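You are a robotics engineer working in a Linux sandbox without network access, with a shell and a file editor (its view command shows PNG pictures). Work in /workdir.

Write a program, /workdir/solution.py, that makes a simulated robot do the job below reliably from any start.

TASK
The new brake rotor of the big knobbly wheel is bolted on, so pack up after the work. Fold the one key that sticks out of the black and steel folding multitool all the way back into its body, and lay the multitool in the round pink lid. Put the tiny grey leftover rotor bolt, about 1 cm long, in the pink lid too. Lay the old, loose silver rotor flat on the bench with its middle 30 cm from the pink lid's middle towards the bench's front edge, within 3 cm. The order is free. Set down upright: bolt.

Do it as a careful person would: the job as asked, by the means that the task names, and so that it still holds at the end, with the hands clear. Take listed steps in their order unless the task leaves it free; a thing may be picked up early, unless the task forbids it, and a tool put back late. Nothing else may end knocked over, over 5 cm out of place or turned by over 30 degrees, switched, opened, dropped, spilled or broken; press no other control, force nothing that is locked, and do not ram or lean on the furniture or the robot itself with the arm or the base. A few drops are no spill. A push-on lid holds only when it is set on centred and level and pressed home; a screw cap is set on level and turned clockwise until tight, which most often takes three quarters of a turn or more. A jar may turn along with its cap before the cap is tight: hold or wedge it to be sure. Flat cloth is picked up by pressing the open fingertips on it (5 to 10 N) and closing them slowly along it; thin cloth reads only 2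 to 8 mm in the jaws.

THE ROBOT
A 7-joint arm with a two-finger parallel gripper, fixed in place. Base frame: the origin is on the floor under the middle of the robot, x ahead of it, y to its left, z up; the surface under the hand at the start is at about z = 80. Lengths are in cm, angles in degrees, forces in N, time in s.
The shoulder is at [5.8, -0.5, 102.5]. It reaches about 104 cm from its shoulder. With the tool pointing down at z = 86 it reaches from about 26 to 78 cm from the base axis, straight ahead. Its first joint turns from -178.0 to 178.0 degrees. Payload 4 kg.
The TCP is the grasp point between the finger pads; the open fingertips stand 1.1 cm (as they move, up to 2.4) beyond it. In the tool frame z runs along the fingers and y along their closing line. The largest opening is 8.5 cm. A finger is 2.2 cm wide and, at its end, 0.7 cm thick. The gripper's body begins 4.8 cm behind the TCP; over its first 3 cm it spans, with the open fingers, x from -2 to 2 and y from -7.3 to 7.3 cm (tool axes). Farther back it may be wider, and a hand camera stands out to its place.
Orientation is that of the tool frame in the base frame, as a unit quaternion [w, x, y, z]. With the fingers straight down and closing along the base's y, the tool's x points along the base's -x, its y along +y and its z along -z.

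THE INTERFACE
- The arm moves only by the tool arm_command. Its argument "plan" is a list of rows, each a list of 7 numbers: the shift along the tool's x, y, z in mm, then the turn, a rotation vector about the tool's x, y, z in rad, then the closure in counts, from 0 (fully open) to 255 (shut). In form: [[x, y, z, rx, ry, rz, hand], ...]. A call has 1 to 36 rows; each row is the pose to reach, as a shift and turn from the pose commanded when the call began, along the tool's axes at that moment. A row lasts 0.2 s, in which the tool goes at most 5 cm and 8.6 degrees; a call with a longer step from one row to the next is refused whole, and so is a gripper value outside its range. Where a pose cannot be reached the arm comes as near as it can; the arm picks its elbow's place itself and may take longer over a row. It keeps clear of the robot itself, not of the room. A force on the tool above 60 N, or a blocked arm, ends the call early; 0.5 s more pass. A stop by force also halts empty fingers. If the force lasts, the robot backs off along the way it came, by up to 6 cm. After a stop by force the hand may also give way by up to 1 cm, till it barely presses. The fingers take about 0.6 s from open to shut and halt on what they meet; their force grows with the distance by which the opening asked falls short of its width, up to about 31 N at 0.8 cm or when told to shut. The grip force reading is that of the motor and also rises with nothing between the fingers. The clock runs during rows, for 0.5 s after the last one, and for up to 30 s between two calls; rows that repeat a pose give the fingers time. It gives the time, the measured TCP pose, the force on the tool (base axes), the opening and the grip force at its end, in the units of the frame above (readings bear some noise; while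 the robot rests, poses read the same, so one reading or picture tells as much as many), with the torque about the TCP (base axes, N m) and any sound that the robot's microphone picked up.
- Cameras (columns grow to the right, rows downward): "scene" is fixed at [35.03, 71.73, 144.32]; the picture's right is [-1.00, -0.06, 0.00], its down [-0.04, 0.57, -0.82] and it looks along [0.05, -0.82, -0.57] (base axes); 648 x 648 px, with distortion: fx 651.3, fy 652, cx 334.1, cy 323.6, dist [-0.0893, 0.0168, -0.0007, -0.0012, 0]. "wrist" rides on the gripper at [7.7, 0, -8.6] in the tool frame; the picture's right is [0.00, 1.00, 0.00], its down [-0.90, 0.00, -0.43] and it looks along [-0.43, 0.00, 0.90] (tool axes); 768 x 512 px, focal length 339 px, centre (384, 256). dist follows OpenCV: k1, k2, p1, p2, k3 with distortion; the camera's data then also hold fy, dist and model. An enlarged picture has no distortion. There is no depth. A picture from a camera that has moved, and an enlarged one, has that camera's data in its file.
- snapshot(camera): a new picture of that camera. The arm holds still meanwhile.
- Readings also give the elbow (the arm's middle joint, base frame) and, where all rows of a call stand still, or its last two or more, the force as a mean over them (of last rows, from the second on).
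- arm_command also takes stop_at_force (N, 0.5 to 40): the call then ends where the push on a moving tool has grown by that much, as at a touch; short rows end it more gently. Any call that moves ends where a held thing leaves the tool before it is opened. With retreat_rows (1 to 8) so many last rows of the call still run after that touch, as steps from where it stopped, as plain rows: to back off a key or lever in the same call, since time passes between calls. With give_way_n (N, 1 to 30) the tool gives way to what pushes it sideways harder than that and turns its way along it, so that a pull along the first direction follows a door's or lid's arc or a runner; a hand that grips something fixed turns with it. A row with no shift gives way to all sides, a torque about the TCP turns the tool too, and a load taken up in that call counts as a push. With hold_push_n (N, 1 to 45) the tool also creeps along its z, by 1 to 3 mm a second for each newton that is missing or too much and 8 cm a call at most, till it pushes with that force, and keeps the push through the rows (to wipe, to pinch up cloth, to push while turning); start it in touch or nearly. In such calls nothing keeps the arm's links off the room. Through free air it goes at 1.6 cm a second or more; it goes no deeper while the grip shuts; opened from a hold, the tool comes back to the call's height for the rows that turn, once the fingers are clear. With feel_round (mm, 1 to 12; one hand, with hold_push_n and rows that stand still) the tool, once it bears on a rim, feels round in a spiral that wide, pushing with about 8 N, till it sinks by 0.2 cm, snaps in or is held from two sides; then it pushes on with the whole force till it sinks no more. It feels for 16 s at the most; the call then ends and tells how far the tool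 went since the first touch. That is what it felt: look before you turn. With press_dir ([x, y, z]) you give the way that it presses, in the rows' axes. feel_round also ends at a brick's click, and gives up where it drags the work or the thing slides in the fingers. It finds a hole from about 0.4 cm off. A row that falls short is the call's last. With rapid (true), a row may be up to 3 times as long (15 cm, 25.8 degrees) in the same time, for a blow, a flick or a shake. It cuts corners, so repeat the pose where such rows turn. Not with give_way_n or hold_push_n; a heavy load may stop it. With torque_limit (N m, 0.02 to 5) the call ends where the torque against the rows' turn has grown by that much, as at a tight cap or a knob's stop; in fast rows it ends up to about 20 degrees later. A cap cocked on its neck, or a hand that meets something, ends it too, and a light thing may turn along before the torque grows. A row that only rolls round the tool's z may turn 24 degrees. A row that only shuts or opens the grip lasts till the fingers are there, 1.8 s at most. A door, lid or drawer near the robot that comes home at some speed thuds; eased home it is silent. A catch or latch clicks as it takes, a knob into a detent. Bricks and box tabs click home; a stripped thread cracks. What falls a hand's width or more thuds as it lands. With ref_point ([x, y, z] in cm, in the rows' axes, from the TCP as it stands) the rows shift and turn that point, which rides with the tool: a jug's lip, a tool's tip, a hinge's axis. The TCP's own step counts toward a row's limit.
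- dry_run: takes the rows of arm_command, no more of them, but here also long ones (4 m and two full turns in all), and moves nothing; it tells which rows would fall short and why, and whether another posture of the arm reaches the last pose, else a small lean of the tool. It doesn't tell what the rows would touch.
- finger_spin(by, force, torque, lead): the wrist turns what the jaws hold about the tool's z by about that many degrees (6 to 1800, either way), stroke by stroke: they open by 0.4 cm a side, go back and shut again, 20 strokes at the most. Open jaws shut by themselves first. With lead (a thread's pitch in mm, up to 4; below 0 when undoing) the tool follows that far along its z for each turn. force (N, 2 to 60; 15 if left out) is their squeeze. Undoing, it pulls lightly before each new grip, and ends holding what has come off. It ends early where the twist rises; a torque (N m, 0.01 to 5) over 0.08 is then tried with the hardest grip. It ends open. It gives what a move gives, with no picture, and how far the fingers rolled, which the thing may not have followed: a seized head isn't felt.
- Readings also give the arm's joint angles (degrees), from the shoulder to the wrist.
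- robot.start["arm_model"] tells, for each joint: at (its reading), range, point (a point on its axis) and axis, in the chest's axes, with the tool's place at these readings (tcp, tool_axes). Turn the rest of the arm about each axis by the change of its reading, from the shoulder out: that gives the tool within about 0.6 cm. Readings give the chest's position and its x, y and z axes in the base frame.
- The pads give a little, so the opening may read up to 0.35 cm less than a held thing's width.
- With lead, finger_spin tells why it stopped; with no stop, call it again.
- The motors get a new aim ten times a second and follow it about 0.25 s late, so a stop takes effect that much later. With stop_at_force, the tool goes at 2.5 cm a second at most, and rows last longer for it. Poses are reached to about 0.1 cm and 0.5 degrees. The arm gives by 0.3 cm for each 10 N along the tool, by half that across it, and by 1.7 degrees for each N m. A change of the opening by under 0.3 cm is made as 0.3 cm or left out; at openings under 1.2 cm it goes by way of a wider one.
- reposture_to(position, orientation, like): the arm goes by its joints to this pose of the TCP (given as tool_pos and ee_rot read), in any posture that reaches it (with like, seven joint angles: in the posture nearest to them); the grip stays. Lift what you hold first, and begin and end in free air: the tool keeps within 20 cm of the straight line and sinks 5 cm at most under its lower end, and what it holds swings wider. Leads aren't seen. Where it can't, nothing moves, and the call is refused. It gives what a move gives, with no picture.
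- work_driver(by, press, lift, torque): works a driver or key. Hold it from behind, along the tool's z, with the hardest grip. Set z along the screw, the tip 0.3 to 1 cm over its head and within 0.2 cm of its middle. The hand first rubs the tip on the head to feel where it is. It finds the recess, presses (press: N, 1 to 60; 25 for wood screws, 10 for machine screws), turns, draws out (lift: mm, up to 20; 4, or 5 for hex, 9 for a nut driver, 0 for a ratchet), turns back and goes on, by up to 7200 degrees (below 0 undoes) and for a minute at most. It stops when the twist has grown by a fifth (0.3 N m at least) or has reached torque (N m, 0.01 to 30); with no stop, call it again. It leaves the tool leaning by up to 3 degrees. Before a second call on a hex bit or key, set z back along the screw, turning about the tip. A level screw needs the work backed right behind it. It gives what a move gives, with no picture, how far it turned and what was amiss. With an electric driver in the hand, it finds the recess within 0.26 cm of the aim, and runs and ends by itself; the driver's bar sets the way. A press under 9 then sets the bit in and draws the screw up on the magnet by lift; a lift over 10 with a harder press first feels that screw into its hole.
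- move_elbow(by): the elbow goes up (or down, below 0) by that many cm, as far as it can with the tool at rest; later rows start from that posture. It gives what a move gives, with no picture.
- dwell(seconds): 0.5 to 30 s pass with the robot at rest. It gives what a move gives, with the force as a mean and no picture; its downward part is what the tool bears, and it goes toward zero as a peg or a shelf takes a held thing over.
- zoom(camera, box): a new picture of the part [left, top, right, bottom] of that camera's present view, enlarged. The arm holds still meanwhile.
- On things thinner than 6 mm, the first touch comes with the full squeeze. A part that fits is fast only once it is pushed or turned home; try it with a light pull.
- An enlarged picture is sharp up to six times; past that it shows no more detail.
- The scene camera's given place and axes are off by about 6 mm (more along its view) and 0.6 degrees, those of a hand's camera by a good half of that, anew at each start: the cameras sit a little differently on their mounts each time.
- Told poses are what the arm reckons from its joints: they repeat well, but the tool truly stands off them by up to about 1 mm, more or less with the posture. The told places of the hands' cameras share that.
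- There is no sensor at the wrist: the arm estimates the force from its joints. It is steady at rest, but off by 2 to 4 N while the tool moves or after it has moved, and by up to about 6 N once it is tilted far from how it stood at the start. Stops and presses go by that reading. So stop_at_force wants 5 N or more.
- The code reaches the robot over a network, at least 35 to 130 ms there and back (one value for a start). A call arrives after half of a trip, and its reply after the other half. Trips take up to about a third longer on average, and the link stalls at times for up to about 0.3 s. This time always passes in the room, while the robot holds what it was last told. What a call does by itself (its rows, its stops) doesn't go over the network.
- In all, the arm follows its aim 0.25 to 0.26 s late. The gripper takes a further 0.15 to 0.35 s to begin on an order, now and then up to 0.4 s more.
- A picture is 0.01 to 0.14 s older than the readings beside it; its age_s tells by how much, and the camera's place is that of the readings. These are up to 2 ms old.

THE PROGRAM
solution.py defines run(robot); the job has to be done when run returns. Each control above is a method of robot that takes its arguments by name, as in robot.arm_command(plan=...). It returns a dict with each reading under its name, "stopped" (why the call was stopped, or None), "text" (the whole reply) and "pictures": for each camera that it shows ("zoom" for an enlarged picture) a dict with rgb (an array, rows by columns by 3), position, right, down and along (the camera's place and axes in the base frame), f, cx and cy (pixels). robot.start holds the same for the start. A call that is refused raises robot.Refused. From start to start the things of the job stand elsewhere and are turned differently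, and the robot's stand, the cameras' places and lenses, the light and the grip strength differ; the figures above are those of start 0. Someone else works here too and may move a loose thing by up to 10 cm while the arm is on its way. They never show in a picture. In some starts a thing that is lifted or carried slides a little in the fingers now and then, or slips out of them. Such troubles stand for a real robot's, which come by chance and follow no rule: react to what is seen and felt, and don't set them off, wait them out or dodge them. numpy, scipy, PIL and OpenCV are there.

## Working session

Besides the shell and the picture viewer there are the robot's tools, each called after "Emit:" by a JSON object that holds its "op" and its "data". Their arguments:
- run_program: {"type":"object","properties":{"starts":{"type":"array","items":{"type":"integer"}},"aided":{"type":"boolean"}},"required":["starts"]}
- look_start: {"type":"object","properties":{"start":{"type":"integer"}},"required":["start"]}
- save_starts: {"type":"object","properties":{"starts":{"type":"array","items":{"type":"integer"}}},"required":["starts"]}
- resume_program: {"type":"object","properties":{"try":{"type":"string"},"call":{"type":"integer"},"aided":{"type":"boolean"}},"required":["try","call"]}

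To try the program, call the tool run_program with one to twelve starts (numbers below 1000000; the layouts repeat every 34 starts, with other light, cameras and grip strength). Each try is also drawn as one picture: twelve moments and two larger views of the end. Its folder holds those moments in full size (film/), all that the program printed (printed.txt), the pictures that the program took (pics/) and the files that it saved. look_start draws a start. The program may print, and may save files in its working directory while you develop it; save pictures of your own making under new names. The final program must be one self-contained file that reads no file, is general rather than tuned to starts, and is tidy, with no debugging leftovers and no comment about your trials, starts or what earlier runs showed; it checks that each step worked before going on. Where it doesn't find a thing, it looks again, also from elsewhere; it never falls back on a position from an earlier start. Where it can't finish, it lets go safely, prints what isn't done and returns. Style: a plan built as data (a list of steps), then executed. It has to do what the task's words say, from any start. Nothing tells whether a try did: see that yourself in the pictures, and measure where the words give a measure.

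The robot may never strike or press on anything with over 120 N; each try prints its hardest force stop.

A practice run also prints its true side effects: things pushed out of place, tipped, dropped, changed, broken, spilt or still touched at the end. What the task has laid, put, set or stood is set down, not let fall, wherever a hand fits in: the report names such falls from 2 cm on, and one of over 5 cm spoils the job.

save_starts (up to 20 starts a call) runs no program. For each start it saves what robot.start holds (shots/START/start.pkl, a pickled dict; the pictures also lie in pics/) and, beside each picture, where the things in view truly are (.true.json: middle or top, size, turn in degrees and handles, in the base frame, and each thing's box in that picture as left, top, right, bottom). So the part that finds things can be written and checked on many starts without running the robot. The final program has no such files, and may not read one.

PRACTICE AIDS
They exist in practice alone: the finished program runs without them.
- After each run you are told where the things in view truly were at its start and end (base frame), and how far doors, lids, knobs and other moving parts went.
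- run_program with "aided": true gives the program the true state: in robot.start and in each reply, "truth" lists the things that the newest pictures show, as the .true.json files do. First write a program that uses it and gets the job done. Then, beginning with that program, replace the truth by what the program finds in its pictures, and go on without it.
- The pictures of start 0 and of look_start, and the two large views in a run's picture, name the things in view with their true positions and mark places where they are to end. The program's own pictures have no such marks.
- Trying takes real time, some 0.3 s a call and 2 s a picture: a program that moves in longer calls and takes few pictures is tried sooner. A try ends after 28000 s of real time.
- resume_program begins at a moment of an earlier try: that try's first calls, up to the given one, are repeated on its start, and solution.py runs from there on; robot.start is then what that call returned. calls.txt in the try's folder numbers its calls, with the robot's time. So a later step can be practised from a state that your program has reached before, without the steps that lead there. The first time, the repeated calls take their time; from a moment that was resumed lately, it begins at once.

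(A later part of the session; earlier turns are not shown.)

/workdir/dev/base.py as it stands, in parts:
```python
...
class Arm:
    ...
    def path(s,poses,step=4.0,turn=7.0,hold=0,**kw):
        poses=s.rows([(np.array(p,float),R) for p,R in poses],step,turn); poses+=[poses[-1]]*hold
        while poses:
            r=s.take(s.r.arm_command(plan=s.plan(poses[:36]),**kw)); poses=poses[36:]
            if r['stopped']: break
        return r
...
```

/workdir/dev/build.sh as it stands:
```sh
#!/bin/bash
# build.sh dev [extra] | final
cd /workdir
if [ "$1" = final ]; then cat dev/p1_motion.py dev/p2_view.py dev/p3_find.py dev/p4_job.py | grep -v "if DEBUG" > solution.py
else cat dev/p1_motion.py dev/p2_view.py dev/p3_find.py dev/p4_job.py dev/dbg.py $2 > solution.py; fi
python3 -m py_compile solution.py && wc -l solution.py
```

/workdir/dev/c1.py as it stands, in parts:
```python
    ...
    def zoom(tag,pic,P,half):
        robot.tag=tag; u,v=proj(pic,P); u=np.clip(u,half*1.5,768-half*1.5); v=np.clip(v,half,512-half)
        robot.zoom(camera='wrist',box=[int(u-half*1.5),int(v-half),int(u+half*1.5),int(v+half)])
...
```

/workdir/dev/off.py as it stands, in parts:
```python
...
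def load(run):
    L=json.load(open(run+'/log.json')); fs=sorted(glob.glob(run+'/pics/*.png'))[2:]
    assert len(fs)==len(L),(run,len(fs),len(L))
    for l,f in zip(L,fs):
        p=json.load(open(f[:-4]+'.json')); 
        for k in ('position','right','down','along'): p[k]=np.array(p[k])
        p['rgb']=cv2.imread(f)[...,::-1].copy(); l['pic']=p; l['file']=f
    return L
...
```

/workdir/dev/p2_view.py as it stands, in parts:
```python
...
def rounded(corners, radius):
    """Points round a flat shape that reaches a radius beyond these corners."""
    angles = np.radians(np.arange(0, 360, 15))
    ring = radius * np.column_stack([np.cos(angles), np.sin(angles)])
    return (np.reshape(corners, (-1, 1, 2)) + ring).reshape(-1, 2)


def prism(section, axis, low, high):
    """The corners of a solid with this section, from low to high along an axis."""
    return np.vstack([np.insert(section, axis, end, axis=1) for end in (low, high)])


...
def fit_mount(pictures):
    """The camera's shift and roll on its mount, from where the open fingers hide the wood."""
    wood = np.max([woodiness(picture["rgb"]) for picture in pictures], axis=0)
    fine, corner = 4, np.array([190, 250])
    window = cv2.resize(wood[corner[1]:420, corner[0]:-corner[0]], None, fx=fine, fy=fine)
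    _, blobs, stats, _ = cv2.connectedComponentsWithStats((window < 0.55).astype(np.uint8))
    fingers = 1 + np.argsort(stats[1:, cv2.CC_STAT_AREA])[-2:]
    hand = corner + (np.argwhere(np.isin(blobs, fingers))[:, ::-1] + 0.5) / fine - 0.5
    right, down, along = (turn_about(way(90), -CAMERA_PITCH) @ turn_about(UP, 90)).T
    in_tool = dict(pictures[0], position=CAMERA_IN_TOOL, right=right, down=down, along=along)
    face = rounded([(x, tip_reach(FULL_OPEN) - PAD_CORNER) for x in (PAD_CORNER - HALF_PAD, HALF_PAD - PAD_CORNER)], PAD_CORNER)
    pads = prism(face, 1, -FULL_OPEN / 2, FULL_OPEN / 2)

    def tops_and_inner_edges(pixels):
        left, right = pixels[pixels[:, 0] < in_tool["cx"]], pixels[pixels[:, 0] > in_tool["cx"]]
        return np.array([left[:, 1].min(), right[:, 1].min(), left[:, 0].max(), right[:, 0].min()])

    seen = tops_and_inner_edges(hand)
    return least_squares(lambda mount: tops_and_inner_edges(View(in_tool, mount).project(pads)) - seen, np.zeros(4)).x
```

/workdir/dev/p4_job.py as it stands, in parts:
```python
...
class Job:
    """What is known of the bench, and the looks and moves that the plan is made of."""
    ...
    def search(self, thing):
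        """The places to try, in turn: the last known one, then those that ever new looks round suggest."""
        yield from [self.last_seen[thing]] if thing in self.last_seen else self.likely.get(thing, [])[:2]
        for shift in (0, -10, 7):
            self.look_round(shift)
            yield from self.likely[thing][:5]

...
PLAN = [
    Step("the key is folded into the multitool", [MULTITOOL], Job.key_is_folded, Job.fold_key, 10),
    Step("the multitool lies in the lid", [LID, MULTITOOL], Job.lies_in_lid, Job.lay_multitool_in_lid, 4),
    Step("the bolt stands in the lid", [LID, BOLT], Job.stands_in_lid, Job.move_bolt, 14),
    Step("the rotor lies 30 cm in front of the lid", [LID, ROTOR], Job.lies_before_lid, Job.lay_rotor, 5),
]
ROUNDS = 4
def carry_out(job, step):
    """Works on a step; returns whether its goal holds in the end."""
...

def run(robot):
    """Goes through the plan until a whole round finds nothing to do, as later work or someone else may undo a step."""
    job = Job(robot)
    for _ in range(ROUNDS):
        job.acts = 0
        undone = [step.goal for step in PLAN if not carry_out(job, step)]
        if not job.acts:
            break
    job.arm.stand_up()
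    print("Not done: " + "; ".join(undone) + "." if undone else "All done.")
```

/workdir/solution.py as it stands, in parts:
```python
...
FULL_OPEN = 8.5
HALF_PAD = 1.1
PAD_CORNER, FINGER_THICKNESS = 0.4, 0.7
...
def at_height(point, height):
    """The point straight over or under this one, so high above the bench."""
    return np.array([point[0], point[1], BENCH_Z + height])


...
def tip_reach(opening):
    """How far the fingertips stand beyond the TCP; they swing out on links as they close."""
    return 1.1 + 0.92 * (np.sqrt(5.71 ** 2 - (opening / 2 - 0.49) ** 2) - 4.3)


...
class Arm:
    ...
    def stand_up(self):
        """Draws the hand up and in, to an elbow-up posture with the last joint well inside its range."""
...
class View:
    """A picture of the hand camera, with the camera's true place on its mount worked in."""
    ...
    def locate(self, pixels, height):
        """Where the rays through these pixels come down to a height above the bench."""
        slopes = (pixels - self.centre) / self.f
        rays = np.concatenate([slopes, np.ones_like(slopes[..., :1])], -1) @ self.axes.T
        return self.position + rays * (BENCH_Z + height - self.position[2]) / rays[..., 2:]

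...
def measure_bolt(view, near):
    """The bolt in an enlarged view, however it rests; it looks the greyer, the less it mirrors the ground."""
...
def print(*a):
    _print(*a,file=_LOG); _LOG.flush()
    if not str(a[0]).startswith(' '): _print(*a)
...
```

```bash
cd /workdir; cat > tmp/ed.py <<'E'
import sys; sys.path.insert(0,'dev'); from edit import sub
s=open('dev/p4_job.py').read()
i=s.index('def run(robot):')
s=s[:i]+'''def work_through(job):
    """Repeats the plan till a round finds nothing to do, as a step may get undone; returns the steps left over."""
    for _ in range(ROUNDS):
        job.acts = 0
        for index, step in enumerate(PLAN):
            if not carry_out(job, step):
                return PLAN[index:]
        if not job.acts:
            break
    return []


def run(robot):
    job = Job(robot)
    left_over = [step.goal for step in work_through(job)]
    job.arm.stand_up()
    print(f"Not done, or not seen to hold: {'; '.join(left_over)}." if left_over else "All done.")
'''
s=s.replace("Job.lay_multitool_in_lid, 4)","Job.lay_multitool_in_lid, 6)").replace("Job.fold_key, 10)","Job.fold_key, 12)").replace("Job.move_bolt, 14)","Job.move_bolt, 16)").replace("Job.lay_rotor, 5)","Job.lay_rotor, 6)")
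open('dev/p4_job.py','w').write(s)
sub('dev/p2_view.py',[("""    face = rounded([(x, tip_reach(FULL_OPEN) - PAD_CORNER) for x in (PAD_CORNER - HALF_PAD, HALF_PAD - PAD_CORNER)], PAD_CORNER)
    pads = prism(face, 1, -FULL_OPEN / 2, FULL_OPEN / 2)
""","""    corners = [(side * (HALF_PAD - PAD_CORNER), tip_reach(FULL_OPEN) - PAD_CORNER) for side in (-1, 1)]
    pads = prism(rounded(corners, PAD_CORNER), 1, -FULL_OPEN / 2, FULL_OPEN / 2)
""")])
E
python3 tmp/ed.py; dev/build.sh final; awk 'length>120{print FILENAME": "FNR": "length}' solution.py; python3 -m pyflakes solution.py 2>&1 | head -3; python3 - <<'E'
import re,ast,collections
s=open('/workdir/solution.py').read(); t=ast.parse(s)
names=set()
for n in ast.walk(t):
    if isinstance(n,(ast.FunctionDef,ast.ClassDef)): names.add(n.name)
    if isinstance(n,ast.Name) and isinstance(n.ctx,ast.Store): names.add(n.id)
    if isinstance(n,ast.Attribute) and isinstance(n.ctx,ast.Store): names.add(n.attr)
    if isinstance(n,ast.alias): names.add(n.asname or n.name)
c=collections.Counter(re.findall(r'\w+',s))
print('used once:',[n for n in names if c[n]<2])
print([l for l in s.splitlines() if re.search(r'DEBUG|truth|open\(|trial |earlier|start \d',l)])
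E
grep -n "#" solution.py | grep -v -- "----"
```

```text
967 solution.py
python3.13: No module named pyflakes
used once: ['run']
[]
16:FREE_DEPTH, FREE_RADIUS = 47.0, 78.0        # the bench is clear of the wheel and in reach this far
18:# The hand and its camera.
24:FINGER_SLOPE = 0.07     # rays that point further down the picture may meet the fingers
25:AIM_PITCH = 11.0        # a thing is looked at this far ahead of the fingers' direction
27:LEAST_STRETCH, MOST_STRETCH = 26.0, 73.0    # from the shoulder to the wrist
29:LEAST_TWIST, EASY_TWIST = -320.0, -15.0     # headings, from the arm's own direction
31:LEAN = 25.0             # reaches the lid, and brings a corner of each pad down to the bench
34:# Ways to pinch a bolt off the ground: a lean, and how far from the pads' lowest corner the bolt then is.
37:# The things.
40:PIVOT = np.array([3.1, 0.8, 0.7])       # the key's hinge: to the nose, to the left, up
42:UPRIGHT, LYING = 0, 74                  # the bolt's tilts
114:        self.held = None        # the opening while a thing is held
414:# A thing shows as a ring of its mark (inside) with a ring free of it (outside), by at least some contrast.
421:# The heading is that of the multitool's nose or of a lying bolt's head.
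568:    # A bolt on its head has the outline of one that lies with its head to the camera, and is handled alike.
922:# A step looks at its things, the last of which it is about, and acts until its goal is seen to hold.
```

Emit:
{"op": "run_program", "data": {"starts": [1020,1123,2045,3071,4096,5150,6203,7319,8422,9531,10648,11777]}}

```text
start 1020: the program ran to its end; ended at 384 s after 213 calls; force stops 0; side effects: none; picture: runs/036_start1020/film.png
truly, at the start (base frame, cm): star key middle [38.6, 1.9, 81.4], turned to 152.0 degrees (shut 0.0, open 180.0); folding multitool middle [35.7, -1.5, 80.7], turned 39.0 degrees; pink lid top [76.6, -32.8, 80.2], turned -90.0 degrees; spare bolt middle [43.0, -32.2, 80.5], turned 29.0 degrees; slotted brake rotor middle [65.0, 15.0, 80.1], turned -90.0 degrees; front bench boards top [45.0, 0.0, 80.0], turned -90.0 degrees; cross-head key middle [37.2, -0.6, 80.7], turned to -0.0 degrees (shut 0.0, open 180.0); three millimetre key middle [38.0, -1.3, 80.7], turned to -0.0 degrees (shut 0.0, open 180.0); thinnest hex key middle [33.2, -1.8, 80.7], turned to -0.0 degrees (shut 0.0, open 180.0); five millimetre key middle [34.6, -2.1, 80.7], turned to -0.0 degrees (shut 0.0, open 180.0); four millimetre key middle [35.0, -3.1, 80.7], turned to -0.0 degrees (shut 0.0, open 180.0)
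truly, at the end (base frame, cm): star key middle [76.4, -30.6, 80.9], turned to -0.0 degrees (shut 0.0, open 180.0); folding multitool middle [78.1, -31.0, 80.9], turned 142.0 degrees; pink lid top [76.5, -32.8, 80.2], turned -90.0 degrees; spare bolt middle [74.4, -35.7, 80.7], turned 43.0 degrees; slotted brake rotor middle [46.4, -33.0, 80.1], turned -118.0 degrees; front bench boards top [45.0, 0.0, 80.0], turned -90.0 degrees
truly, parts that move: star key turns from 0 (shut) to 180 (open) degrees: 152 at the start, -0 to 152.1 on the way, -0 at the end; cross-head key turns from 0 (shut) to 180 (open) degrees: -0 at the start, -0 to -0 on the way, -0 at the end; three millimetre key turns from 0 (shut) to 180 (open) degrees: -0 at the start, -0 to -0 on the way, -0 at the end; thinnest hex key turns from 0 (shut) to 180 (open) degrees: -0 at the start, -0 to -0 on the way, -0 at the end; five millimetre key turns from 0 (shut) to 180 (open) degrees: -0 at the start, -0 to -0 on the way, -0 at the end; four millimetre key turns from 0 (shut) to 180 (open) degrees: -0 at the start, -0 to -0 on the way, -0 at the end; mountain bike axle turns from 0 (shut) to 360 (open) degrees: -0 at the start, -0 to -0 on the way, -0 at the end; pliers handle turns from 0 (shut) to 32 (open) degrees: 0 at the start, 0 to 0 on the way, 0 at the end
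Working on 'the key is folded into the multitool': it slipped out of the fingers.
Working on 'the key is folded into the multitool': it slipped out of the fingers.
All done.

start 1123: the program ran to its end; ended at 267 s after 150 calls; force stops 0; side effects: none; picture: runs/036_start1123/film.png
truly, at the start (base frame, cm): star key middle [62.0, 20.6, 81.4], turned to 152.0 degrees (shut 0.0, open 180.0); folding multitool middle [65.4, 17.8, 80.7], turned 130.0 degrees; pink lid top [73.8, 34.5, 80.2], turned -45.0 degrees; spare bolt middle [42.2, 9.0, 80.5], turned 21.0 degrees; slotted brake rotor middle [31.8, 60.1, 80.1], turned -45.0 degrees; front bench boards top [28.3, 35.4, 80.0], turned -45.0 degrees; cross-head key middle [64.5, 19.3, 80.7], turned to -0.0 degrees (shut 0.0, open 180.0); three millimetre key middle [65.2, 20.1, 80.7], turned to -0.0 degrees (shut 0.0, open 180.0); five millimetre key middle [66.0, 16.6, 80.7], turned to -0.0 degrees (shut 0.0, open 180.0); thinnest hex key middle [65.7, 15.2, 80.7], turned to -0.0 degrees (shut 0.0, open 180.0); four millimetre key middle [67.0, 17.1, 80.7], turned to -0.0 degrees (shut 0.0, open 180.0); pink tub lid middle [73.8, 34.5, 80.6], turned -45.0 degrees
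truly, at the end (base frame, cm): star key middle [71.8, 35.7, 80.9], turned to -0.0 degrees (shut 0.0, open 180.0); folding multitool middle [73.1, 36.9, 80.9], turned -166.0 degrees; pink lid top [73.8, 34.5, 80.2], turned -45.0 degrees; spare bolt middle [74.5, 30.9, 80.7], turned 77.0 degrees; slotted brake rotor middle [52.7, 13.0, 80.1], turned -41.0 degrees; front bench boards top [28.3, 35.4, 80.0], turned -45.0 degrees
truly, parts that move: star key turns from 0 (shut) to 180 (open) degrees: 152 at the start, -0 to 152.1 on the way, -0 at the end; cross-head key turns from 0 (shut) to 180 (open) degrees: -0 at the start, -0 to -0 on the way, -0 at the end; three millimetre key turns from 0 (shut) to 180 (open) degrees: -0 at the start, -0 to -0 on the way, -0 at the end; five millimetre key turns from 0 (shut) to 180 (open) degrees: -0 at the start, -0 to -0 on the way, -0 at the end; thinnest hex key turns from 0 (shut) to 180 (open) degrees: -0 at the start, -0 to -0 on the way, -0 at the end; four millimetre key turns from 0 (shut) to 180 (open) degrees: -0 at the start, -0 to -0 on the way, -0 at the end; pliers handle turns from 0 (shut) to 32 (open) degrees: 0 at the start, 0 to 0 on the way, 0 at the end; spanner worm turns from 0 (shut) to 2229 (open) degrees: 1029 at the start, 1029 to 1029 on the way, 1029 at the end
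All done.

start 2045: the program ran to its end; ended at 306 s after 172 calls; force stops 0; side effects: none; picture: runs/036_start2045/film.png
truly, at the start (base frame, cm): star key middle [49.1, 15.3, 81.4], turned to 152.0 degrees (shut 0.0, open 180.0); folding multitool middle [44.7, 16.3, 80.7], turned -23.0 degrees; pink lid top [73.8, 34.5, 80.2], turned -45.0 degrees; spare bolt middle [52.7, 12.7, 80.5], turned -150.0 degrees; slotted brake rotor middle [31.8, 60.1, 80.1], turned -45.0 degrees; front bench boards top [28.3, 35.4, 80.0], turned -45.0 degrees; three millimetre key middle [45.9, 14.3, 80.7], turned to -0.0 degrees (shut 0.0, open 180.0); four millimetre key middle [43.0, 16.1, 80.7], turned to -0.0 degrees (shut 0.0, open 180.0); cross-head key middle [46.2, 15.3, 80.7], turned to -0.0 degrees (shut 0.0, open 180.0); five millimetre key middle [43.6, 17.0, 80.7], turned to -0.0 degrees (shut 0.0, open 180.0); thinnest hex key middle [43.2, 18.3, 80.7], turned to -0.0 degrees (shut 0.0, open 180.0)
truly, at the end (base frame, cm): star key middle [71.8, 35.9, 80.9], turned to -0.0 degrees (shut 0.0, open 180.0); folding multitool middle [73.2, 37.0, 80.9], turned -166.0 degrees; pink lid top [73.7, 34.5, 80.2], turned -45.0 degrees; spare bolt middle [74.6, 31.0, 80.7], turned -145.0 degrees; slotted brake rotor middle [52.2, 13.2, 80.1], turned -41.0 degrees; front bench boards top [28.3, 35.4, 80.0], turned -45.0 degrees
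truly, parts that move: star key turns from 0 (shut) to 180 (open) degrees: 152 at the start, -0 to 152.1 on the way, -0 at the end; three millimetre key turns from 0 (shut) to 180 (open) degrees: -0 at the start, -0 to -0 on the way, -0 at the end; four millimetre key turns from 0 (shut) to 180 (open) degrees: -0 at the start, -0 to -0 on the way, -0 at the end; cross-head key turns from 0 (shut) to 180 (open) degrees: -0 at the start, -0 to -0 on the way, -0 at the end; five millimetre key turns from 0 (shut) to 180 (open) degrees: -0 at the start, -0 to -0 on the way, -0 at the end; thinnest hex key turns from 0 (shut) to 180 (open) degrees: -0 at the start, -0 to -0 on the way, -0 at the end; pliers handle turns from 0 (shut) to 32 (open) degrees: 0 at the start, 0 to 0 on the way, 0 at the end; spanner jaw slides from 0 (shut) to 26 (open) mm: 12 at the start, 12 to 12 on the way, 12 at the end
Working on 'the bolt stands in the lid': the fingers missed it and read 0.0 cm.
All done.

start 3071: the program ran to its end; ended at 409 s after 228 calls; force stops 0; side effects: none; picture: runs/036_start3071/film.png
truly, at the start (base frame, cm): star key middle [39.5, 33.5, 81.4], turned to 152.0 degrees (shut 0.0, open 180.0); folding multitool middle [35.8, 30.9, 80.7], turned 25.0 degrees; pink lid top [73.8, 34.5, 80.2], turned -45.0 degrees; spare bolt middle [53.0, 10.3, 80.5], turned -70.0 degrees; slotted brake rotor middle [32.6, 59.2, 80.1], turned -38.0 degrees; front bench boards top [28.3, 35.4, 80.0], turned -45.0 degrees; thinnest hex key middle [33.3, 31.2, 80.7], turned to -0.0 degrees (shut 0.0, open 180.0); five millimetre key middle [34.6, 30.6, 80.7], turned to -0.0 degrees (shut 0.0, open 180.0); four millimetre key middle [34.8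, 29.5, 80.7], turned to -0.0 degrees (shut 0.0, open 180.0); cross-head key middle [37.5, 31.4, 80.7], turned to -0.0 degrees (shut 0.0, open 180.0); three millimetre key middle [38.2, 30.5, 80.7], turned to -0.0 degrees (shut 0.0, open 180.0); wavy brake rotor middle [59.1, 66.0, 117.3], turned -43.0 degrees
truly, at the end (base frame, cm): star key middle [71.8, 35.9, 80.9], turned to -0.0 degrees (shut 0.0, open 180.0); folding multitool middle [73.2, 37.0, 80.9], turned -166.0 degrees; pink lid top [73.7, 34.5, 80.2], turned -45.0 degrees; spare bolt middle [74.6, 31.0, 80.7], turned -162.0 degrees; slotted brake rotor middle [52.3, 13.4, 80.1], turned -41.0 degrees; front bench boards top [28.3, 35.4, 80.0], turned -45.0 degrees
truly, parts that move: star key turns from 0 (shut) to 180 (open) degrees: 152 at the start, -0 to 152.1 on the way, -0 at the end; thinnest hex key turns from 0 (shut) to 180 (open) degrees: -0 at the start, -0 to -0 on the way, -0 at the end; five millimetre key turns from 0 (shut) to 180 (open) degrees: -0 at the start, -0 to -0 on the way, -0 at the end; four millimetre key turns from 0 (shut) to 180 (open) degrees: -0 at the start, -0 to -0 on the way, -0 at the end; cross-head key turns from 0 (shut) to 180 (open) degrees: -0 at the start, -0 to -0 on the way, -0 at the end; three millimetre key turns from 0 (shut) to 180 (open) degrees: -0 at the start, -0 to -0 on the way, -0 at the end; pliers handle turns from 0 (shut) to 32 (open) degrees: 0 at the start, 0 to 0 on the way, 0 at the end; inner race turns from 0 (shut) to 360 (open) degrees: 0 at the start, 0 to 0 on the way, 0 at the end
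Working on 'the multitool lies in the lid': it slipped out of the fingers.
Working on 'the bolt stands in the lid': the fingers missed it and read 0.0 cm.
Working on 'the bolt stands in the lid': it slipped out of the fingers.
All done.

start 4096: the program ran to its end; ended at 500 s after 282 calls; force stops 0; side effects: none; picture: runs/036_start4096/film.png
truly, at the start (base frame, cm): star key middle [30.9, 22.6, 81.4], turned to 152.0 degrees (shut 0.0, open 180.0); folding multitool middle [32.7, 26.7, 80.7], turned -124.0 degrees; pink lid top [73.8, 34.5, 80.2], turned -45.0 degrees; spare bolt middle [58.1, 1.6, 80.5], turned 60.0 degrees; slotted brake rotor middle [31.8, 60.1, 80.1], turned -45.0 degrees; front bench boards top [28.3, 35.4, 80.0], turned -45.0 degrees; four millimetre key middle [32.9, 28.4, 80.7], turned to -0.0 degrees (shut 0.0, open 180.0); three millimetre key middle [30.5, 25.8, 80.7], turned to -0.0 degrees (shut 0.0, open 180.0); five millimetre key middle [33.7, 27.6, 80.7], turned to -0.0 degrees (shut 0.0, open 180.0); cross-head key middle [31.5, 25.4, 80.7], turned to -0.0 degrees (shut 0.0, open 180.0); thinnest hex key middle [35.1, 27.7, 80.7], turned to -0.0 degrees (shut 0.0, open 180.0)
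truly, at the end (base frame, cm): star key middle [71.9, 35.7, 80.9], turned to -0.0 degrees (shut 0.0, open 180.0); folding multitool middle [73.3, 36.8, 80.9], turned -166.0 degrees; pink lid top [73.7, 34.5, 80.2], turned -45.0 degrees; spare bolt middle [74.6, 30.9, 80.7], turned -102.0 degrees; slotted brake rotor middle [52.9, 13.2, 80.1], turned -41.0 degrees; front bench boards top [28.3, 35.4, 80.0], turned -45.0 degrees
truly, parts that move: star key turns from 0 (shut) to 180 (open) degrees: 152 at the start, -0 to 152.1 on the way, -0 at the end; four millimetre key turns from 0 (shut) to 180 (open) degrees: -0 at the start, -0 to -0 on the way, -0 at the end; three millimetre key turns from 0 (shut) to 180 (open) degrees: -0 at the start, -0 to -0 on the way, -0 at the end; five millimetre key turns from 0 (shut) to 180 (open) degrees: -0 at the start, -0 to -0 on the way, -0 at the end; cross-head key turns from 0 (shut) to 180 (open) degrees: -0 at the start, -0 to -0 on the way, -0 at the end; thinnest hex key turns from 0 (shut) to 180 (open) degrees: -0 at the start, -0 to -0 on the way, -0 at the end; pliers handle turns from 0 (shut) to 32 (open) degrees: 0 at the start, 0 to 0 on the way, 0 at the end; inner race turns from 0 (shut) to 360 (open) degrees: 0 at the start, 0 to 0 on the way, 0 at the end
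Working on 'the bolt stands in the lid': it slipped out of the fingers.
Working on 'the bolt stands in the lid': the fingers missed it and read 0.0 cm.
Working on 'the bolt stands in the lid': it slipped out of the fingers.
All done.

start 5150: the program ran to its end; ended at 358 s after 199 calls; force stops 0; side effects: none; picture: runs/036_start5150/film.png
truly, at the start (base frame, cm): star key middle [30.9, 22.6, 81.4], turned to 152.0 degrees (shut 0.0, open 180.0); folding multitool middle [32.7, 26.7, 80.7], turned -124.0 degrees; pink lid top [73.8, 34.5, 80.2], turned -45.0 degrees; spare bolt middle [58.1, 1.6, 80.5], turned 60.0 degrees; slotted brake rotor middle [31.8, 60.1, 80.1], turned -45.0 degrees; front bench boards top [28.3, 35.4, 80.0], turned -45.0 degrees; four millimetre key middle [32.9, 28.4, 80.7], turned to -0.0 degrees (shut 0.0, open 180.0); three millimetre key middle [30.5, 25.8, 80.7], turned to -0.0 degrees (shut 0.0, open 180.0); five millimetre key middle [33.7, 27.6, 80.7], turned to -0.0 degrees (shut 0.0, open 180.0); cross-head key middle [31.5, 25.4, 80.7], turned to -0.0 degrees (shut 0.0, open 180.0); thinnest hex key middle [35.1, 27.7, 80.7], turned to -0.0 degrees (shut 0.0, open 180.0)
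truly, at the end (base frame, cm): star key middle [71.6, 35.8, 80.9], turned to -0.0 degrees (shut 0.0, open 180.0); folding multitool middle [73.0, 37.0, 80.9], turned -166.0 degrees; pink lid top [73.8, 34.5, 80.2], turned -45.0 degrees; spare bolt middle [74.4, 31.1, 80.7], turned 82.0 degrees; slotted brake rotor middle [52.7, 13.1, 80.1], turned -64.0 degrees; front bench boards top [28.3, 35.4, 80.0], turned -45.0 degrees
truly, parts that move: star key turns from 0 (shut) to 180 (open) degrees: 152 at the start, -0 to 152.1 on the way, -0 at the end; four millimetre key turns from 0 (shut) to 180 (open) degrees: -0 at the start, -0 to -0 on the way, -0 at the end; three millimetre key turns from 0 (shut) to 180 (open) degrees: -0 at the start, -0 to -0 on the way, -0 at the end; five millimetre key turns from 0 (shut) to 180 (open) degrees: -0 at the start, -0 to -0 on the way, -0 at the end; cross-head key turns from 0 (shut) to 180 (open) degrees: -0 at the start, -0 to -0 on the way, -0 at the end; thinnest hex key turns from 0 (shut) to 180 (open) degrees: -0 at the start, -0 to -0 on the way, -0 at the end; mountain bike axle turns from 0 (shut) to 360 (open) degrees: -0 at the start, -0 to -0 on the way, -0 at the end; pliers handle turns from 0 (shut) to 32 (open) degrees: 0 at the start, 0 to 0 on the way, 0 at the end
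Working on 'the key is folded into the multitool': it slipped out of the fingers.
All done.

start 6203: the program ran to its end; ended at 284 s after 165 calls; force stops 0; side effects: none; picture: runs/036_start6203/film.png
truly, at the start (base frame, cm): star key middle [35.6, -23.9, 81.4], turned to 152.0 degrees (shut 0.0, open 180.0); folding multitool middle [31.7, -26.1, 80.7], turned 19.0 degrees; pink lid top [71.6, -27.8, 80.2], turned -90.0 degrees; spare bolt middle [45.7, -37.1, 80.5], turned -129.0 degrees; slotted brake rotor middle [60.0, 20.0, 80.1], turned -90.0 degrees; front bench boards top [40.0, 5.0, 80.0], turned -90.0 degrees; three millimetre key middle [34.0, -26.7, 80.7], turned to -0.0 degrees (shut 0.0, open 180.0); cross-head key middle [33.5, -25.8, 80.7], turned to -0.0 degrees (shut 0.0, open 180.0); five millimetre key middle [30.4, -26.3, 80.7], turned to -0.0 degrees (shut 0.0, open 180.0); four millimetre key middle [30.5, -27.4, 80.7], turned to -0.0 degrees (shut 0.0, open 180.0); pink tub lid middle [71.6, -27.8, 80.6], turned -90.0 degrees; thinnest hex key middle [29.2, -25.5, 80.7], turned to -0.0 degrees (shut 0.0, open 180.0); cable adjuster middle [82.0, -25.0, 80.4], turned 132.0 degrees; rotor bolt middle [83.1, 3.8, 115.3], turned -88.0 degrees; rotor bolt middle [83.6, 2.7, 117.1], turned -88.0 degrees; combination pliers middle [76.1, -40.7, 80.5], turned -173.0 degrees
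truly, at the end (base frame, cm): star key middle [71.4, -25.4, 80.9], turned to -0.0 degrees (shut 0.0, open 180.0); folding multitool middle [73.2, -25.7, 80.9], turned 144.0 degrees; pink lid top [71.5, -27.8, 80.2], turned -90.0 degrees; spare bolt middle [69.4, -30.5, 80.7], turned -111.0 degrees; slotted brake rotor middle [41.6, -28.1, 80.1], turned -86.0 degrees; front bench boards top [40.0, 5.0, 80.0], turned -90.0 degrees; cross-head key middle [72.0, -24.5, 80.9], turned to -0.0 degrees (shut 0.0, open 180.0); pink tub lid middle [71.5, -27.8, 80.6], turned -90.0 degrees; three millimetre key middle [72.5, -23.5, 80.9], turned to -0.0 degrees (shut 0.0, open 180.0)
truly, parts that move: star key turns from 0 (shut) to 180 (open) degrees: 152 at the start, -0 to 152.1 on the way, -0 at the end; three millimetre key turns from 0 (shut) to 180 (open) degrees: -0 at the start, -0 to -0 on the way, -0 at the end; cross-head key turns from 0 (shut) to 180 (open) degrees: -0 at the start, -0 to -0 on the way, -0 at the end; five millimetre key turns from 0 (shut) to 180 (open) degrees: -0 at the start, -0 to -0 on the way, -0 at the end; four millimetre key turns from 0 (shut) to 180 (open) degrees: -0 at the start, -0 to -0 on the way, -0 at the end; thinnest hex key turns from 0 (shut) to 180 (open) degrees: -0 at the start, -0 to -0 on the way, -0 at the end; mountain bike axle turns from 0 (shut) to 360 (open) degrees: -0 at the start, -0 to -0 on the way, -0 at the end; wheel cassette turns from 0 (shut) to 360 (open) degrees: 0 at the start, 0 to 0 on the way, 0 at the end
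All done.

start 7319: the program ran to its end; ended at 306 s after 168 calls; force stops 0; side effects: none; picture: runs/036_start7319/film.png
truly, at the start (base frame, cm): star key middle [44.2, 18.3, 81.4], turned to 152.0 degrees (shut 0.0, open 180.0); folding multitool middle [47.2, 21.6, 80.7], turned -143.0 degrees; pink lid top [77.3, 38.1, 80.2], turned -45.0 degrees; spare bolt middle [55.2, 14.9, 80.5], turned -25.0 degrees; slotted brake rotor middle [35.3, 63.7, 80.1], turned -45.0 degrees; front bench boards top [31.8, 38.9, 80.0], turned -45.0 degrees; three millimetre key middle [44.8, 21.5, 80.7], turned to -0.0 degrees (shut 0.0, open 180.0); cross-head key middle [45.6, 20.7, 80.7], turned to -0.0 degrees (shut 0.0, open 180.0); four millimetre key middle [47.9, 23.2, 80.7], turned to -0.0 degrees (shut 0.0, open 180.0); five millimetre key middle [48.3, 22.1, 80.7], turned to -0.0 degrees (shut 0.0, open 180.0); thinnest hex key middle [49.7, 21.8, 80.7], turned to -0.0 degrees (shut 0.0, open 180.0)
truly, at the end (base frame, cm): star key middle [75.4, 39.2, 80.9], turned to -0.0 degrees (shut 0.0, open 180.0); folding multitool middle [76.8, 40.4, 80.9], turned -165.0 degrees; pink lid top [77.3, 38.0, 80.2], turned -45.0 degrees; spare bolt middle [78.1, 34.5, 80.7], turned -16.0 degrees; slotted brake rotor middle [56.1, 16.9, 80.1], turned -41.0 degrees; front bench boards top [31.8, 38.9, 80.0], turned -45.0 degrees
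truly, parts that move: star key turns from 0 (shut) to 180 (open) degrees: 152 at the start, -0 to 152 on the way, -0 at the end; three millimetre key turns from 0 (shut) to 180 (open) degrees: -0 at the start, -0 to -0 on the way, -0 at the end; cross-head key turns from 0 (shut) to 180 (open) degrees: -0 at the start, -0 to -0 on the way, -0 at the end; four millimetre key turns from 0 (shut) to 180 (open) degrees: -0 at the start, -0 to -0 on the way, -0 at the end; five millimetre key turns from 0 (shut) to 180 (open) degrees: -0 at the start, -0 to -0 on the way, -0 at the end; thinnest hex key turns from 0 (shut) to 180 (open) degrees: -0 at the start, -0 to -0 on the way, -0 at the end; pliers handle turns from 0 (shut) to 32 (open) degrees: 0 at the start, 0 to 0 on the way, 0 at the end; spanner worm turns from 0 (shut) to 2229 (open) degrees: 1029 at the start, 1029 to 1029 on the way, 1029 at the end
All done.

start 8422: the program ran to its end; ended at 312 s after 166 calls; force stops 0; side effects: none; picture: runs/036_start8422/film.png
truly, at the start (base frame, cm): star key middle [32.9, 26.9, 81.4], turned to 152.0 degrees (shut 0.0, open 180.0); folding multitool middle [28.8, 24.9, 80.7], turned 16.0 degrees; pink lid top [70.3, 38.0, 80.2], turned -45.0 degrees; spare bolt middle [58.1, 8.3, 80.5], turned 30.0 degrees; slotted brake rotor middle [28.3, 63.6, 80.1], turned -45.0 degrees; front bench boards top [24.7, 38.9, 80.0], turned -45.0 degrees; thinnest hex key middle [26.4, 25.6, 80.7], turned to -0.0 degrees (shut 0.0, open 180.0); five millimetre key middle [27.6, 24.8, 80.7], turned to -0.0 degrees (shut 0.0, open 180.0); cross-head key middle [30.6, 25.1, 80.7], turned to -0.0 degrees (shut 0.0, open 180.0); four millimetre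 key middle [27.6, 23.7, 80.7], turned to -0.0 degrees (shut 0.0, open 180.0); three millimetre key middle [31.1, 24.1, 80.7], turned to -0.0 degrees (shut 0.0, open 180.0)
truly, at the end (base frame, cm): star key middle [68.2, 39.3, 80.9], turned to -0.0 degrees (shut 0.0, open 180.0); folding multitool middle [69.5, 40.5, 80.9], turned -162.0 degrees; pink lid top [70.3, 38.0, 80.2], turned -45.0 degrees; spare bolt middle [71.2, 34.6, 80.7], turned 49.0 degrees; slotted brake rotor middle [48.9, 17.1, 80.1], turned -36.0 degrees; front bench boards top [24.7, 38.9, 80.0], turned -45.0 degrees; cross-head key middle [67.7, 40.2, 80.9], turned to -0.0 degrees (shut 0.0, open 180.0); three millimetre key middle [67.2, 41.2, 80.9], turned to -0.0 degrees (shut 0.0, open 180.0)
truly, parts that move: star key turns from 0 (shut) to 180 (open) degrees: 152 at the start, -0 to 152.2 on the way, -0 at the end; thinnest hex key turns from 0 (shut) to 180 (open) degrees: -0 at the start, -0 to -0 on the way, -0 at the end; five millimetre key turns from 0 (shut) to 180 (open) degrees: -0 at the start, -0 to -0 on the way, -0 at the end; cross-head key turns from 0 (shut) to 180 (open) degrees: -0 at the start, -0 to -0 on the way, -0 at the end; four millimetre key turns from 0 (shut) to 180 (open) degrees: -0 at the start, -0 to -0 on the way, -0 at the end; three millimetre key turns from 0 (shut) to 180 (open) degrees: -0 at the start, -0 to -0 on the way, -0 at the end; pliers handle turns from 0 (shut) to 32 (open) degrees: 0 at the start, 0 to 0 on the way, 0 at the end
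All done.

start 9531: the program ran to its end; ended at 299 s after 161 calls; force stops 0; side effects: none; picture: runs/036_start9531/film.png
truly, at the start (base frame, cm): star key middle [39.5, 33.5, 81.4], turned to 152.0 degrees (shut 0.0, open 180.0); folding multitool middle [35.8, 30.9, 80.7], turned 25.0 degrees; pink lid top [73.8, 34.5, 80.2], turned -45.0 degrees; spare bolt middle [53.0, 10.3, 80.5], turned -70.0 degrees; slotted brake rotor middle [32.6, 59.2, 80.1], turned -38.0 degrees; front bench boards top [28.3, 35.4, 80.0], turned -45.0 degrees; pink rag middle [85.9, 5.5, 81.4], its own corners [[75.5, 16.2, 80.3], [91.5, -3.0, 80.3], [94.7, -6.0, 80.6], [89.3, 18.2, 80.5]], 38% lying open
truly, at the end (base frame, cm): star key middle [71.9, 35.7, 80.9], turned to -0.0 degrees (shut 0.0, open 180.0); folding multitool middle [73.3, 36.9, 80.9], turned -166.0 degrees; pink lid top [73.7, 34.5, 80.2], turned -45.0 degrees; spare bolt middle [74.5, 31.1, 80.7], turned -59.0 degrees; slotted brake rotor middle [52.5, 13.1, 80.1], turned -41.0 degrees; front bench boards top [28.3, 35.4, 80.0], turned -45.0 degrees
truly, parts that move: star key turns from 0 (shut) to 180 (open) degrees: 152 at the start, -0 to 152 on the way, -0 at the end; three millimetre key turns from 0 (shut) to 180 (open) degrees: -0 at the start, -0 to -0 on the way, -0 at the end; cross-head key turns from 0 (shut) to 180 (open) degrees: -0 at the start, -0 to -0 on the way, -0 at the end; four millimetre key turns from 0 (shut) to 180 (open) degrees: -0 at the start, -0 to -0 on the way, -0 at the end; five millimetre key turns from 0 (shut) to 180 (open) degrees: -0 at the start, -0 to -0 on the way, -0 at the end; thinnest hex key turns from 0 (shut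) to 180 (open) degrees: -0 at the start, -0 to -0 on the way, -0 at the end; pliers handle turns from 0 (shut) to 32 (open) degrees: 0 at the start, 0 to 0 on the way, 0 at the end; inner race turns from 0 (shut) to 360 (open) degrees: 0 at the start, 0 to 0 on the way, 0 at the end
All done.

start 10648: the program ran to its end; ended at 460 s after 236 calls; force stops 0; side effects: none; picture: runs/036_start10648/film.png
truly, at the start (base frame, cm): star key middle [28.8, 34.1, 81.4], turned to 152.0 degrees (shut 0.0, open 180.0); folding multitool middle [24.3, 34.5, 80.7], turned -15.0 degrees; pink lid top [73.8, 34.5, 80.2], turned -45.0 degrees; spare bolt middle [37.9, 27.0, 80.5], turned 0.0 degrees; slotted brake rotor middle [31.8, 60.1, 80.1], turned -45.0 degrees; front bench boards top [28.3, 35.4, 80.0], turned -45.0 degrees; three millimetre key middle [25.8, 32.7, 80.7], turned to -0.0 degrees (shut 0.0, open 180.0); cross-head key middle [25.9, 33.8, 80.7], turned to -0.0 degrees (shut 0.0, open 180.0); four millimetre key middle [22.6, 34.1, 80.7], turned to -0.0 degrees (shut 0.0, open 180.0); five millimetre key middle [23.2, 35.1, 80.7], turned to -0.0 degrees (shut 0.0, open 180.0); thinnest hex key middle [22.6, 36.4, 80.7], turned to -0.0 degrees (shut 0.0, open 180.0)
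truly, at the end (base frame, cm): star key middle [71.9, 36.2, 80.9], turned to -0.0 degrees (shut 0.0, open 180.0); folding multitool middle [73.3, 37.4, 80.9], turned -166.0 degrees; pink lid top [73.8, 34.9, 80.2], turned -45.0 degrees; spare bolt middle [74.7, 31.3, 80.7], turned 27.0 degrees; slotted brake rotor middle [52.6, 13.7, 80.1], turned -40.0 degrees; front bench boards top [28.3, 35.4, 80.0], turned -45.0 degrees
truly, parts that move: star key turns from 0 (shut) to 180 (open) degrees: 152 at the start, -0 to 152.1 on the way, -0 at the end; three millimetre key turns from 0 (shut) to 180 (open) degrees: -0 at the start, -0 to -0 on the way, -0 at the end; cross-head key turns from 0 (shut) to 180 (open) degrees: -0 at the start, -0 to -0 on the way, -0 at the end; four millimetre key turns from 0 (shut) to 180 (open) degrees: -0 at the start, -0 to -0 on the way, -0 at the end; five millimetre key turns from 0 (shut) to 180 (open) degrees: -0 at the start, -0 to -0 on the way, -0 at the end; thinnest hex key turns from 0 (shut) to 180 (open) degrees: -0 at the start, -0 to -0 on the way, -0 at the end; mountain bike axle turns from 0 (shut) to 360 (open) degrees: -0 at the start, -0 to -0 on the way, -0 at the end; pliers handle turns from 0 (shut) to 32 (open) degrees: 0 at the start, 0 to 0 on the way, 0 at the end
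Working on 'the multitool lies in the lid': it slipped out of the fingers.
All done.

start 11777: the program ran to its end; ended at 357 s after 198 calls; force stops 0; side effects: none; picture: runs/036_start11777/film.png
truly, at the start (base frame, cm): star key middle [56.1, 23.4, 81.4], turned to 152.0 degrees (shut 0.0, open 180.0); folding multitool middle [51.6, 23.8, 80.7], turned -15.0 degrees; pink lid top [77.4, 31.0, 80.2], turned -45.0 degrees; spare bolt middle [41.0, 21.2, 80.5], turned 39.0 degrees; slotted brake rotor middle [35.4, 56.6, 80.1], turned -45.0 degrees; front bench boards top [31.8, 31.8, 80.0], turned -45.0 degrees; thinnest hex key middle [49.9, 25.6, 80.7], turned to -0.0 degrees (shut 0.0, open 180.0); four millimetre key middle [49.9, 23.4, 80.7], turned to -0.0 degrees (shut 0.0, open 180.0); five millimetre key middle [50.5, 24.3, 80.7], turned to -0.0 degrees (shut 0.0, open 180.0); cross-head key middle [53.3, 23.1, 80.7], turned to -0.0 degrees (shut 0.0, open 180.0); three millimetre key middle [53.1, 22.0, 80.7], turned to -0.0 degrees (shut 0.0, open 180.0); rotor bolt middle [63.1, 61.5, 115.3], turned -43.0 degrees; wavy brake rotor middle [62.6, 62.4, 117.3], turned -43.0 degrees; pink tub lid middle [77.4, 31.0, 80.6], turned -45.0 degrees
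truly, at the end (base frame, cm): star key middle [75.5, 32.2, 80.9], turned to -0.0 degrees (shut 0.0, open 180.0); folding multitool middle [76.9, 33.3, 80.9], turned -170.0 degrees; pink lid top [77.3, 30.9, 80.2], turned -45.0 degrees; spare bolt middle [78.0, 27.2, 80.7], turned 160.0 degrees; slotted brake rotor middle [56.5, 9.6, 80.1], turned -41.0 degrees; front bench boards top [31.8, 31.8, 80.0], turned -45.0 degrees
truly, parts that move: star key turns from 0 (shut) to 180 (open) degrees: 152 at the start, -0 to 152.2 on the way, -0 at the end; thinnest hex key turns from 0 (shut) to 180 (open) degrees: -0 at the start, -0 to -0 on the way, -0 at the end; four millimetre key turns from 0 (shut) to 180 (open) degrees: -0 at the start, -0 to -0 on the way, -0 at the end; five millimetre key turns from 0 (shut) to 180 (open) degrees: -0 at the start, -0 to -0 on the way, -0 at the end; cross-head key turns from 0 (shut) to 180 (open) degrees: -0 at the start, -0 to -0 on the way, -0 at the end; three millimetre key turns from 0 (shut) to 180 (open) degrees: -0 at the start, -0 to -0 on the way, -0 at the end; mountain bike axle turns from 0 (shut) to 360 (open) degrees: -0 at the start, -0 to -0 on the way, -0 at the end; pliers handle turns from 0 (shut) to 32 (open) degrees: 0 at the start, 0 to 0 on the way, 0 at the end
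Working on 'the bolt stands in the lid': the fingers missed it and read 0.0 cm.
All done.
```

View /workdir/runs/036_start10648/film.png

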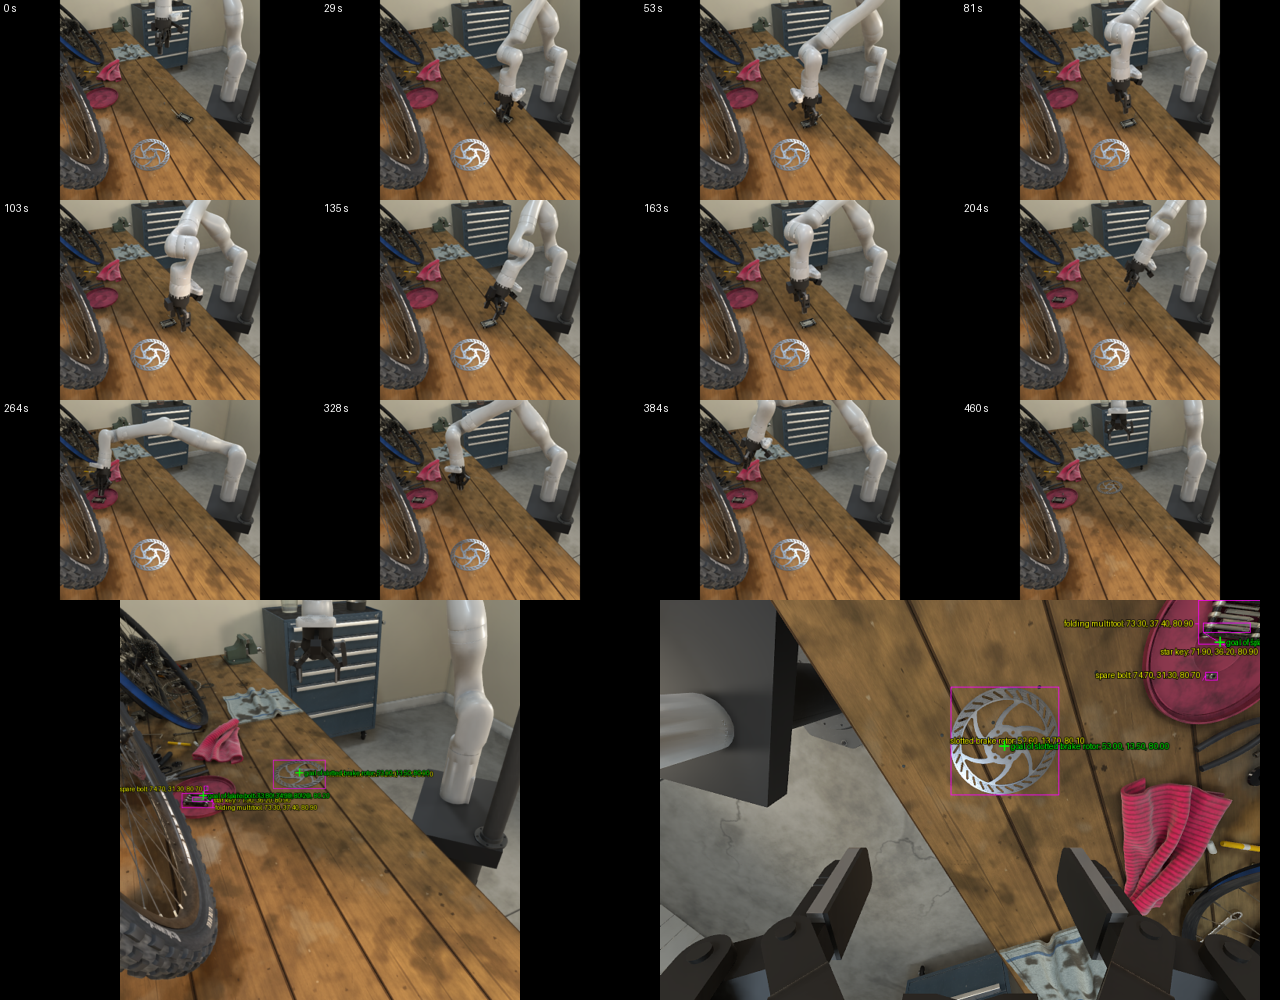

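View /workdir/runs/036_start4096/film.png

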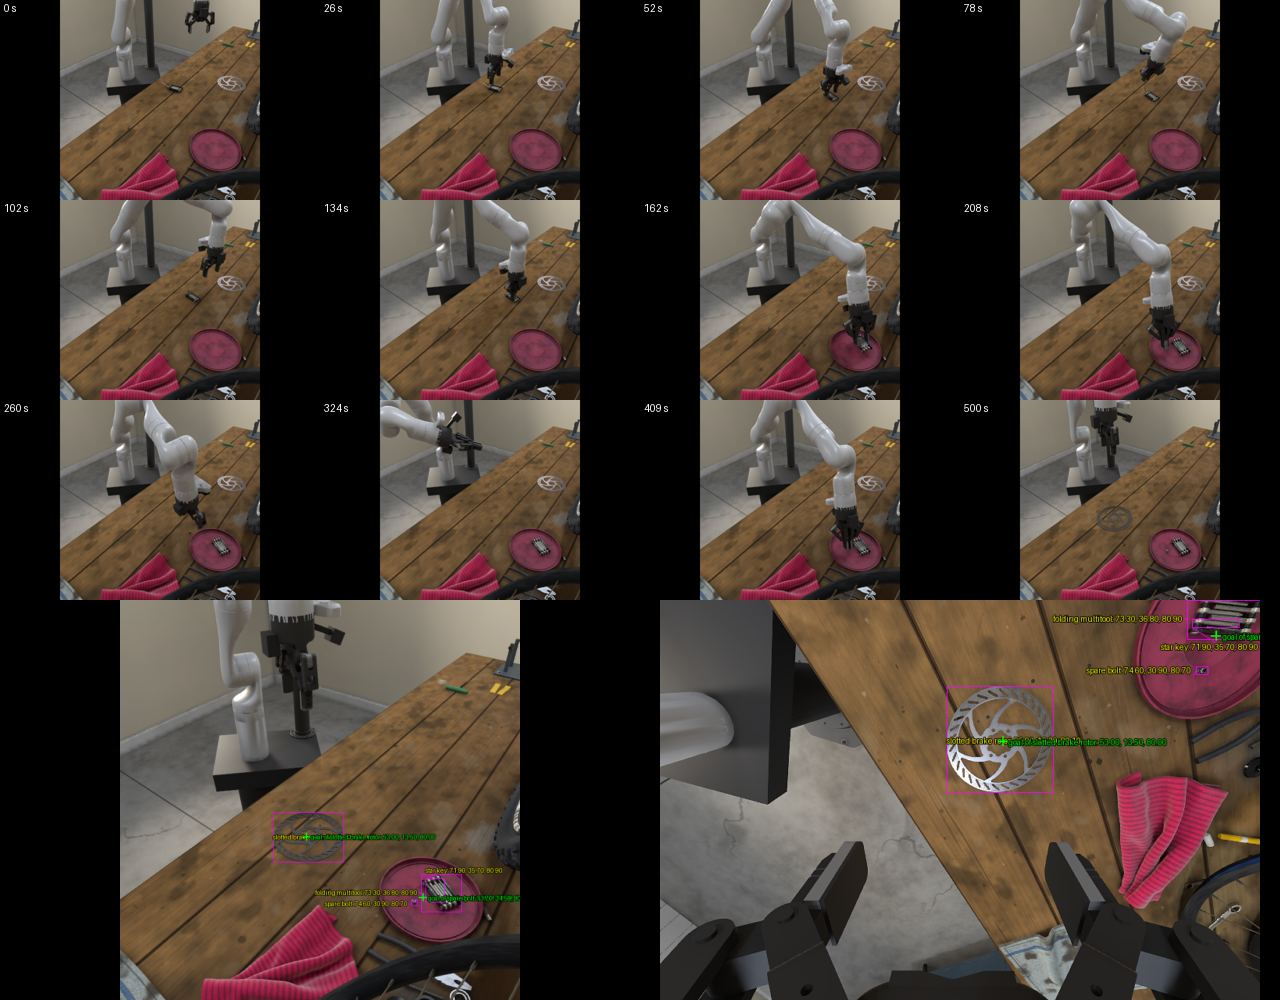

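```bash
cd /workdir; cp solution.py dev/final_v1.py; ls runs/036_start4096 runs/036_start4096/pics | head -20; cat > tmp/bolts.py <<'E'
import sys,glob,json,re,numpy as np,cv2
sys.path.insert(0,'.'); import solution as S
for d in sys.argv[1:]:
    out=[]
    for f in sorted(glob.glob(d+'/pics/*zoom.png'),key=lambda f:int(re.findall(r'(\d+)_zoom',f)[0])):
        p=json.load(open(f[:-4]+'.json'))
        for k in ('position','right','down','along'): p[k]=np.array(p[k])
        p['rgb']=cv2.imread(f)[...,::-1].copy(); v=S.View(p,np.zeros(4)); b=S.measure_bolt(v,S.at_height(v.locate(v.size/2,0.7),0))
        out.append(f[-12:-9]+':'+(str(b.place[:2].round(1).tolist())+('L' if b.tilt else 'U') if b else '-'))
    print(d[5:],' '.join(out))
E
python3 tmp/bolts.py runs/036_start{2045,3071,4096,11777}
```

```text
runs/036_start4096:
calls.txt
film
film.png
pics
printed.txt
solution.py

runs/036_start4096/pics:
000_scene.json
000_scene.png
000_wrist.json
000_wrist.png
004_wrist.json
004_wrist.png
007_wrist.json
007_wrist.png
009_wrist.json
009_wrist.png
011_wrist.json
036_start2045 124:[53.2, 13.0]U 144:[57.3, 15.7]U 167:[75.2, 31.4]U 197:[75.2, 31.4]U
036_start3071 136:[52.8, 10.2]U 157:[61.3, 6.6]L 180:[58.7, 13.4]L 206:[55.8, 21.4]U 228:[74.6, 30.9]U 257:[74.5, 30.9]U
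036_start4096 136:[58.1, 1.5]U 160:- 163:- 166:- 169:- 187:[64.2, 27.0]L 210:[61.7, 22.3]L 236:[56.0, 20.3]L 262:[55.7, 21.7]U 285:[74.7, 30.8]U 316:[74.7, 30.9]U
036_start11777 124:[40.9, 21.2]U 143:[50.6, 19.5]L 169:[49.7, 19.3]U 193:[77.9, 27.2]U 226:[77.9, 27.3]U
```

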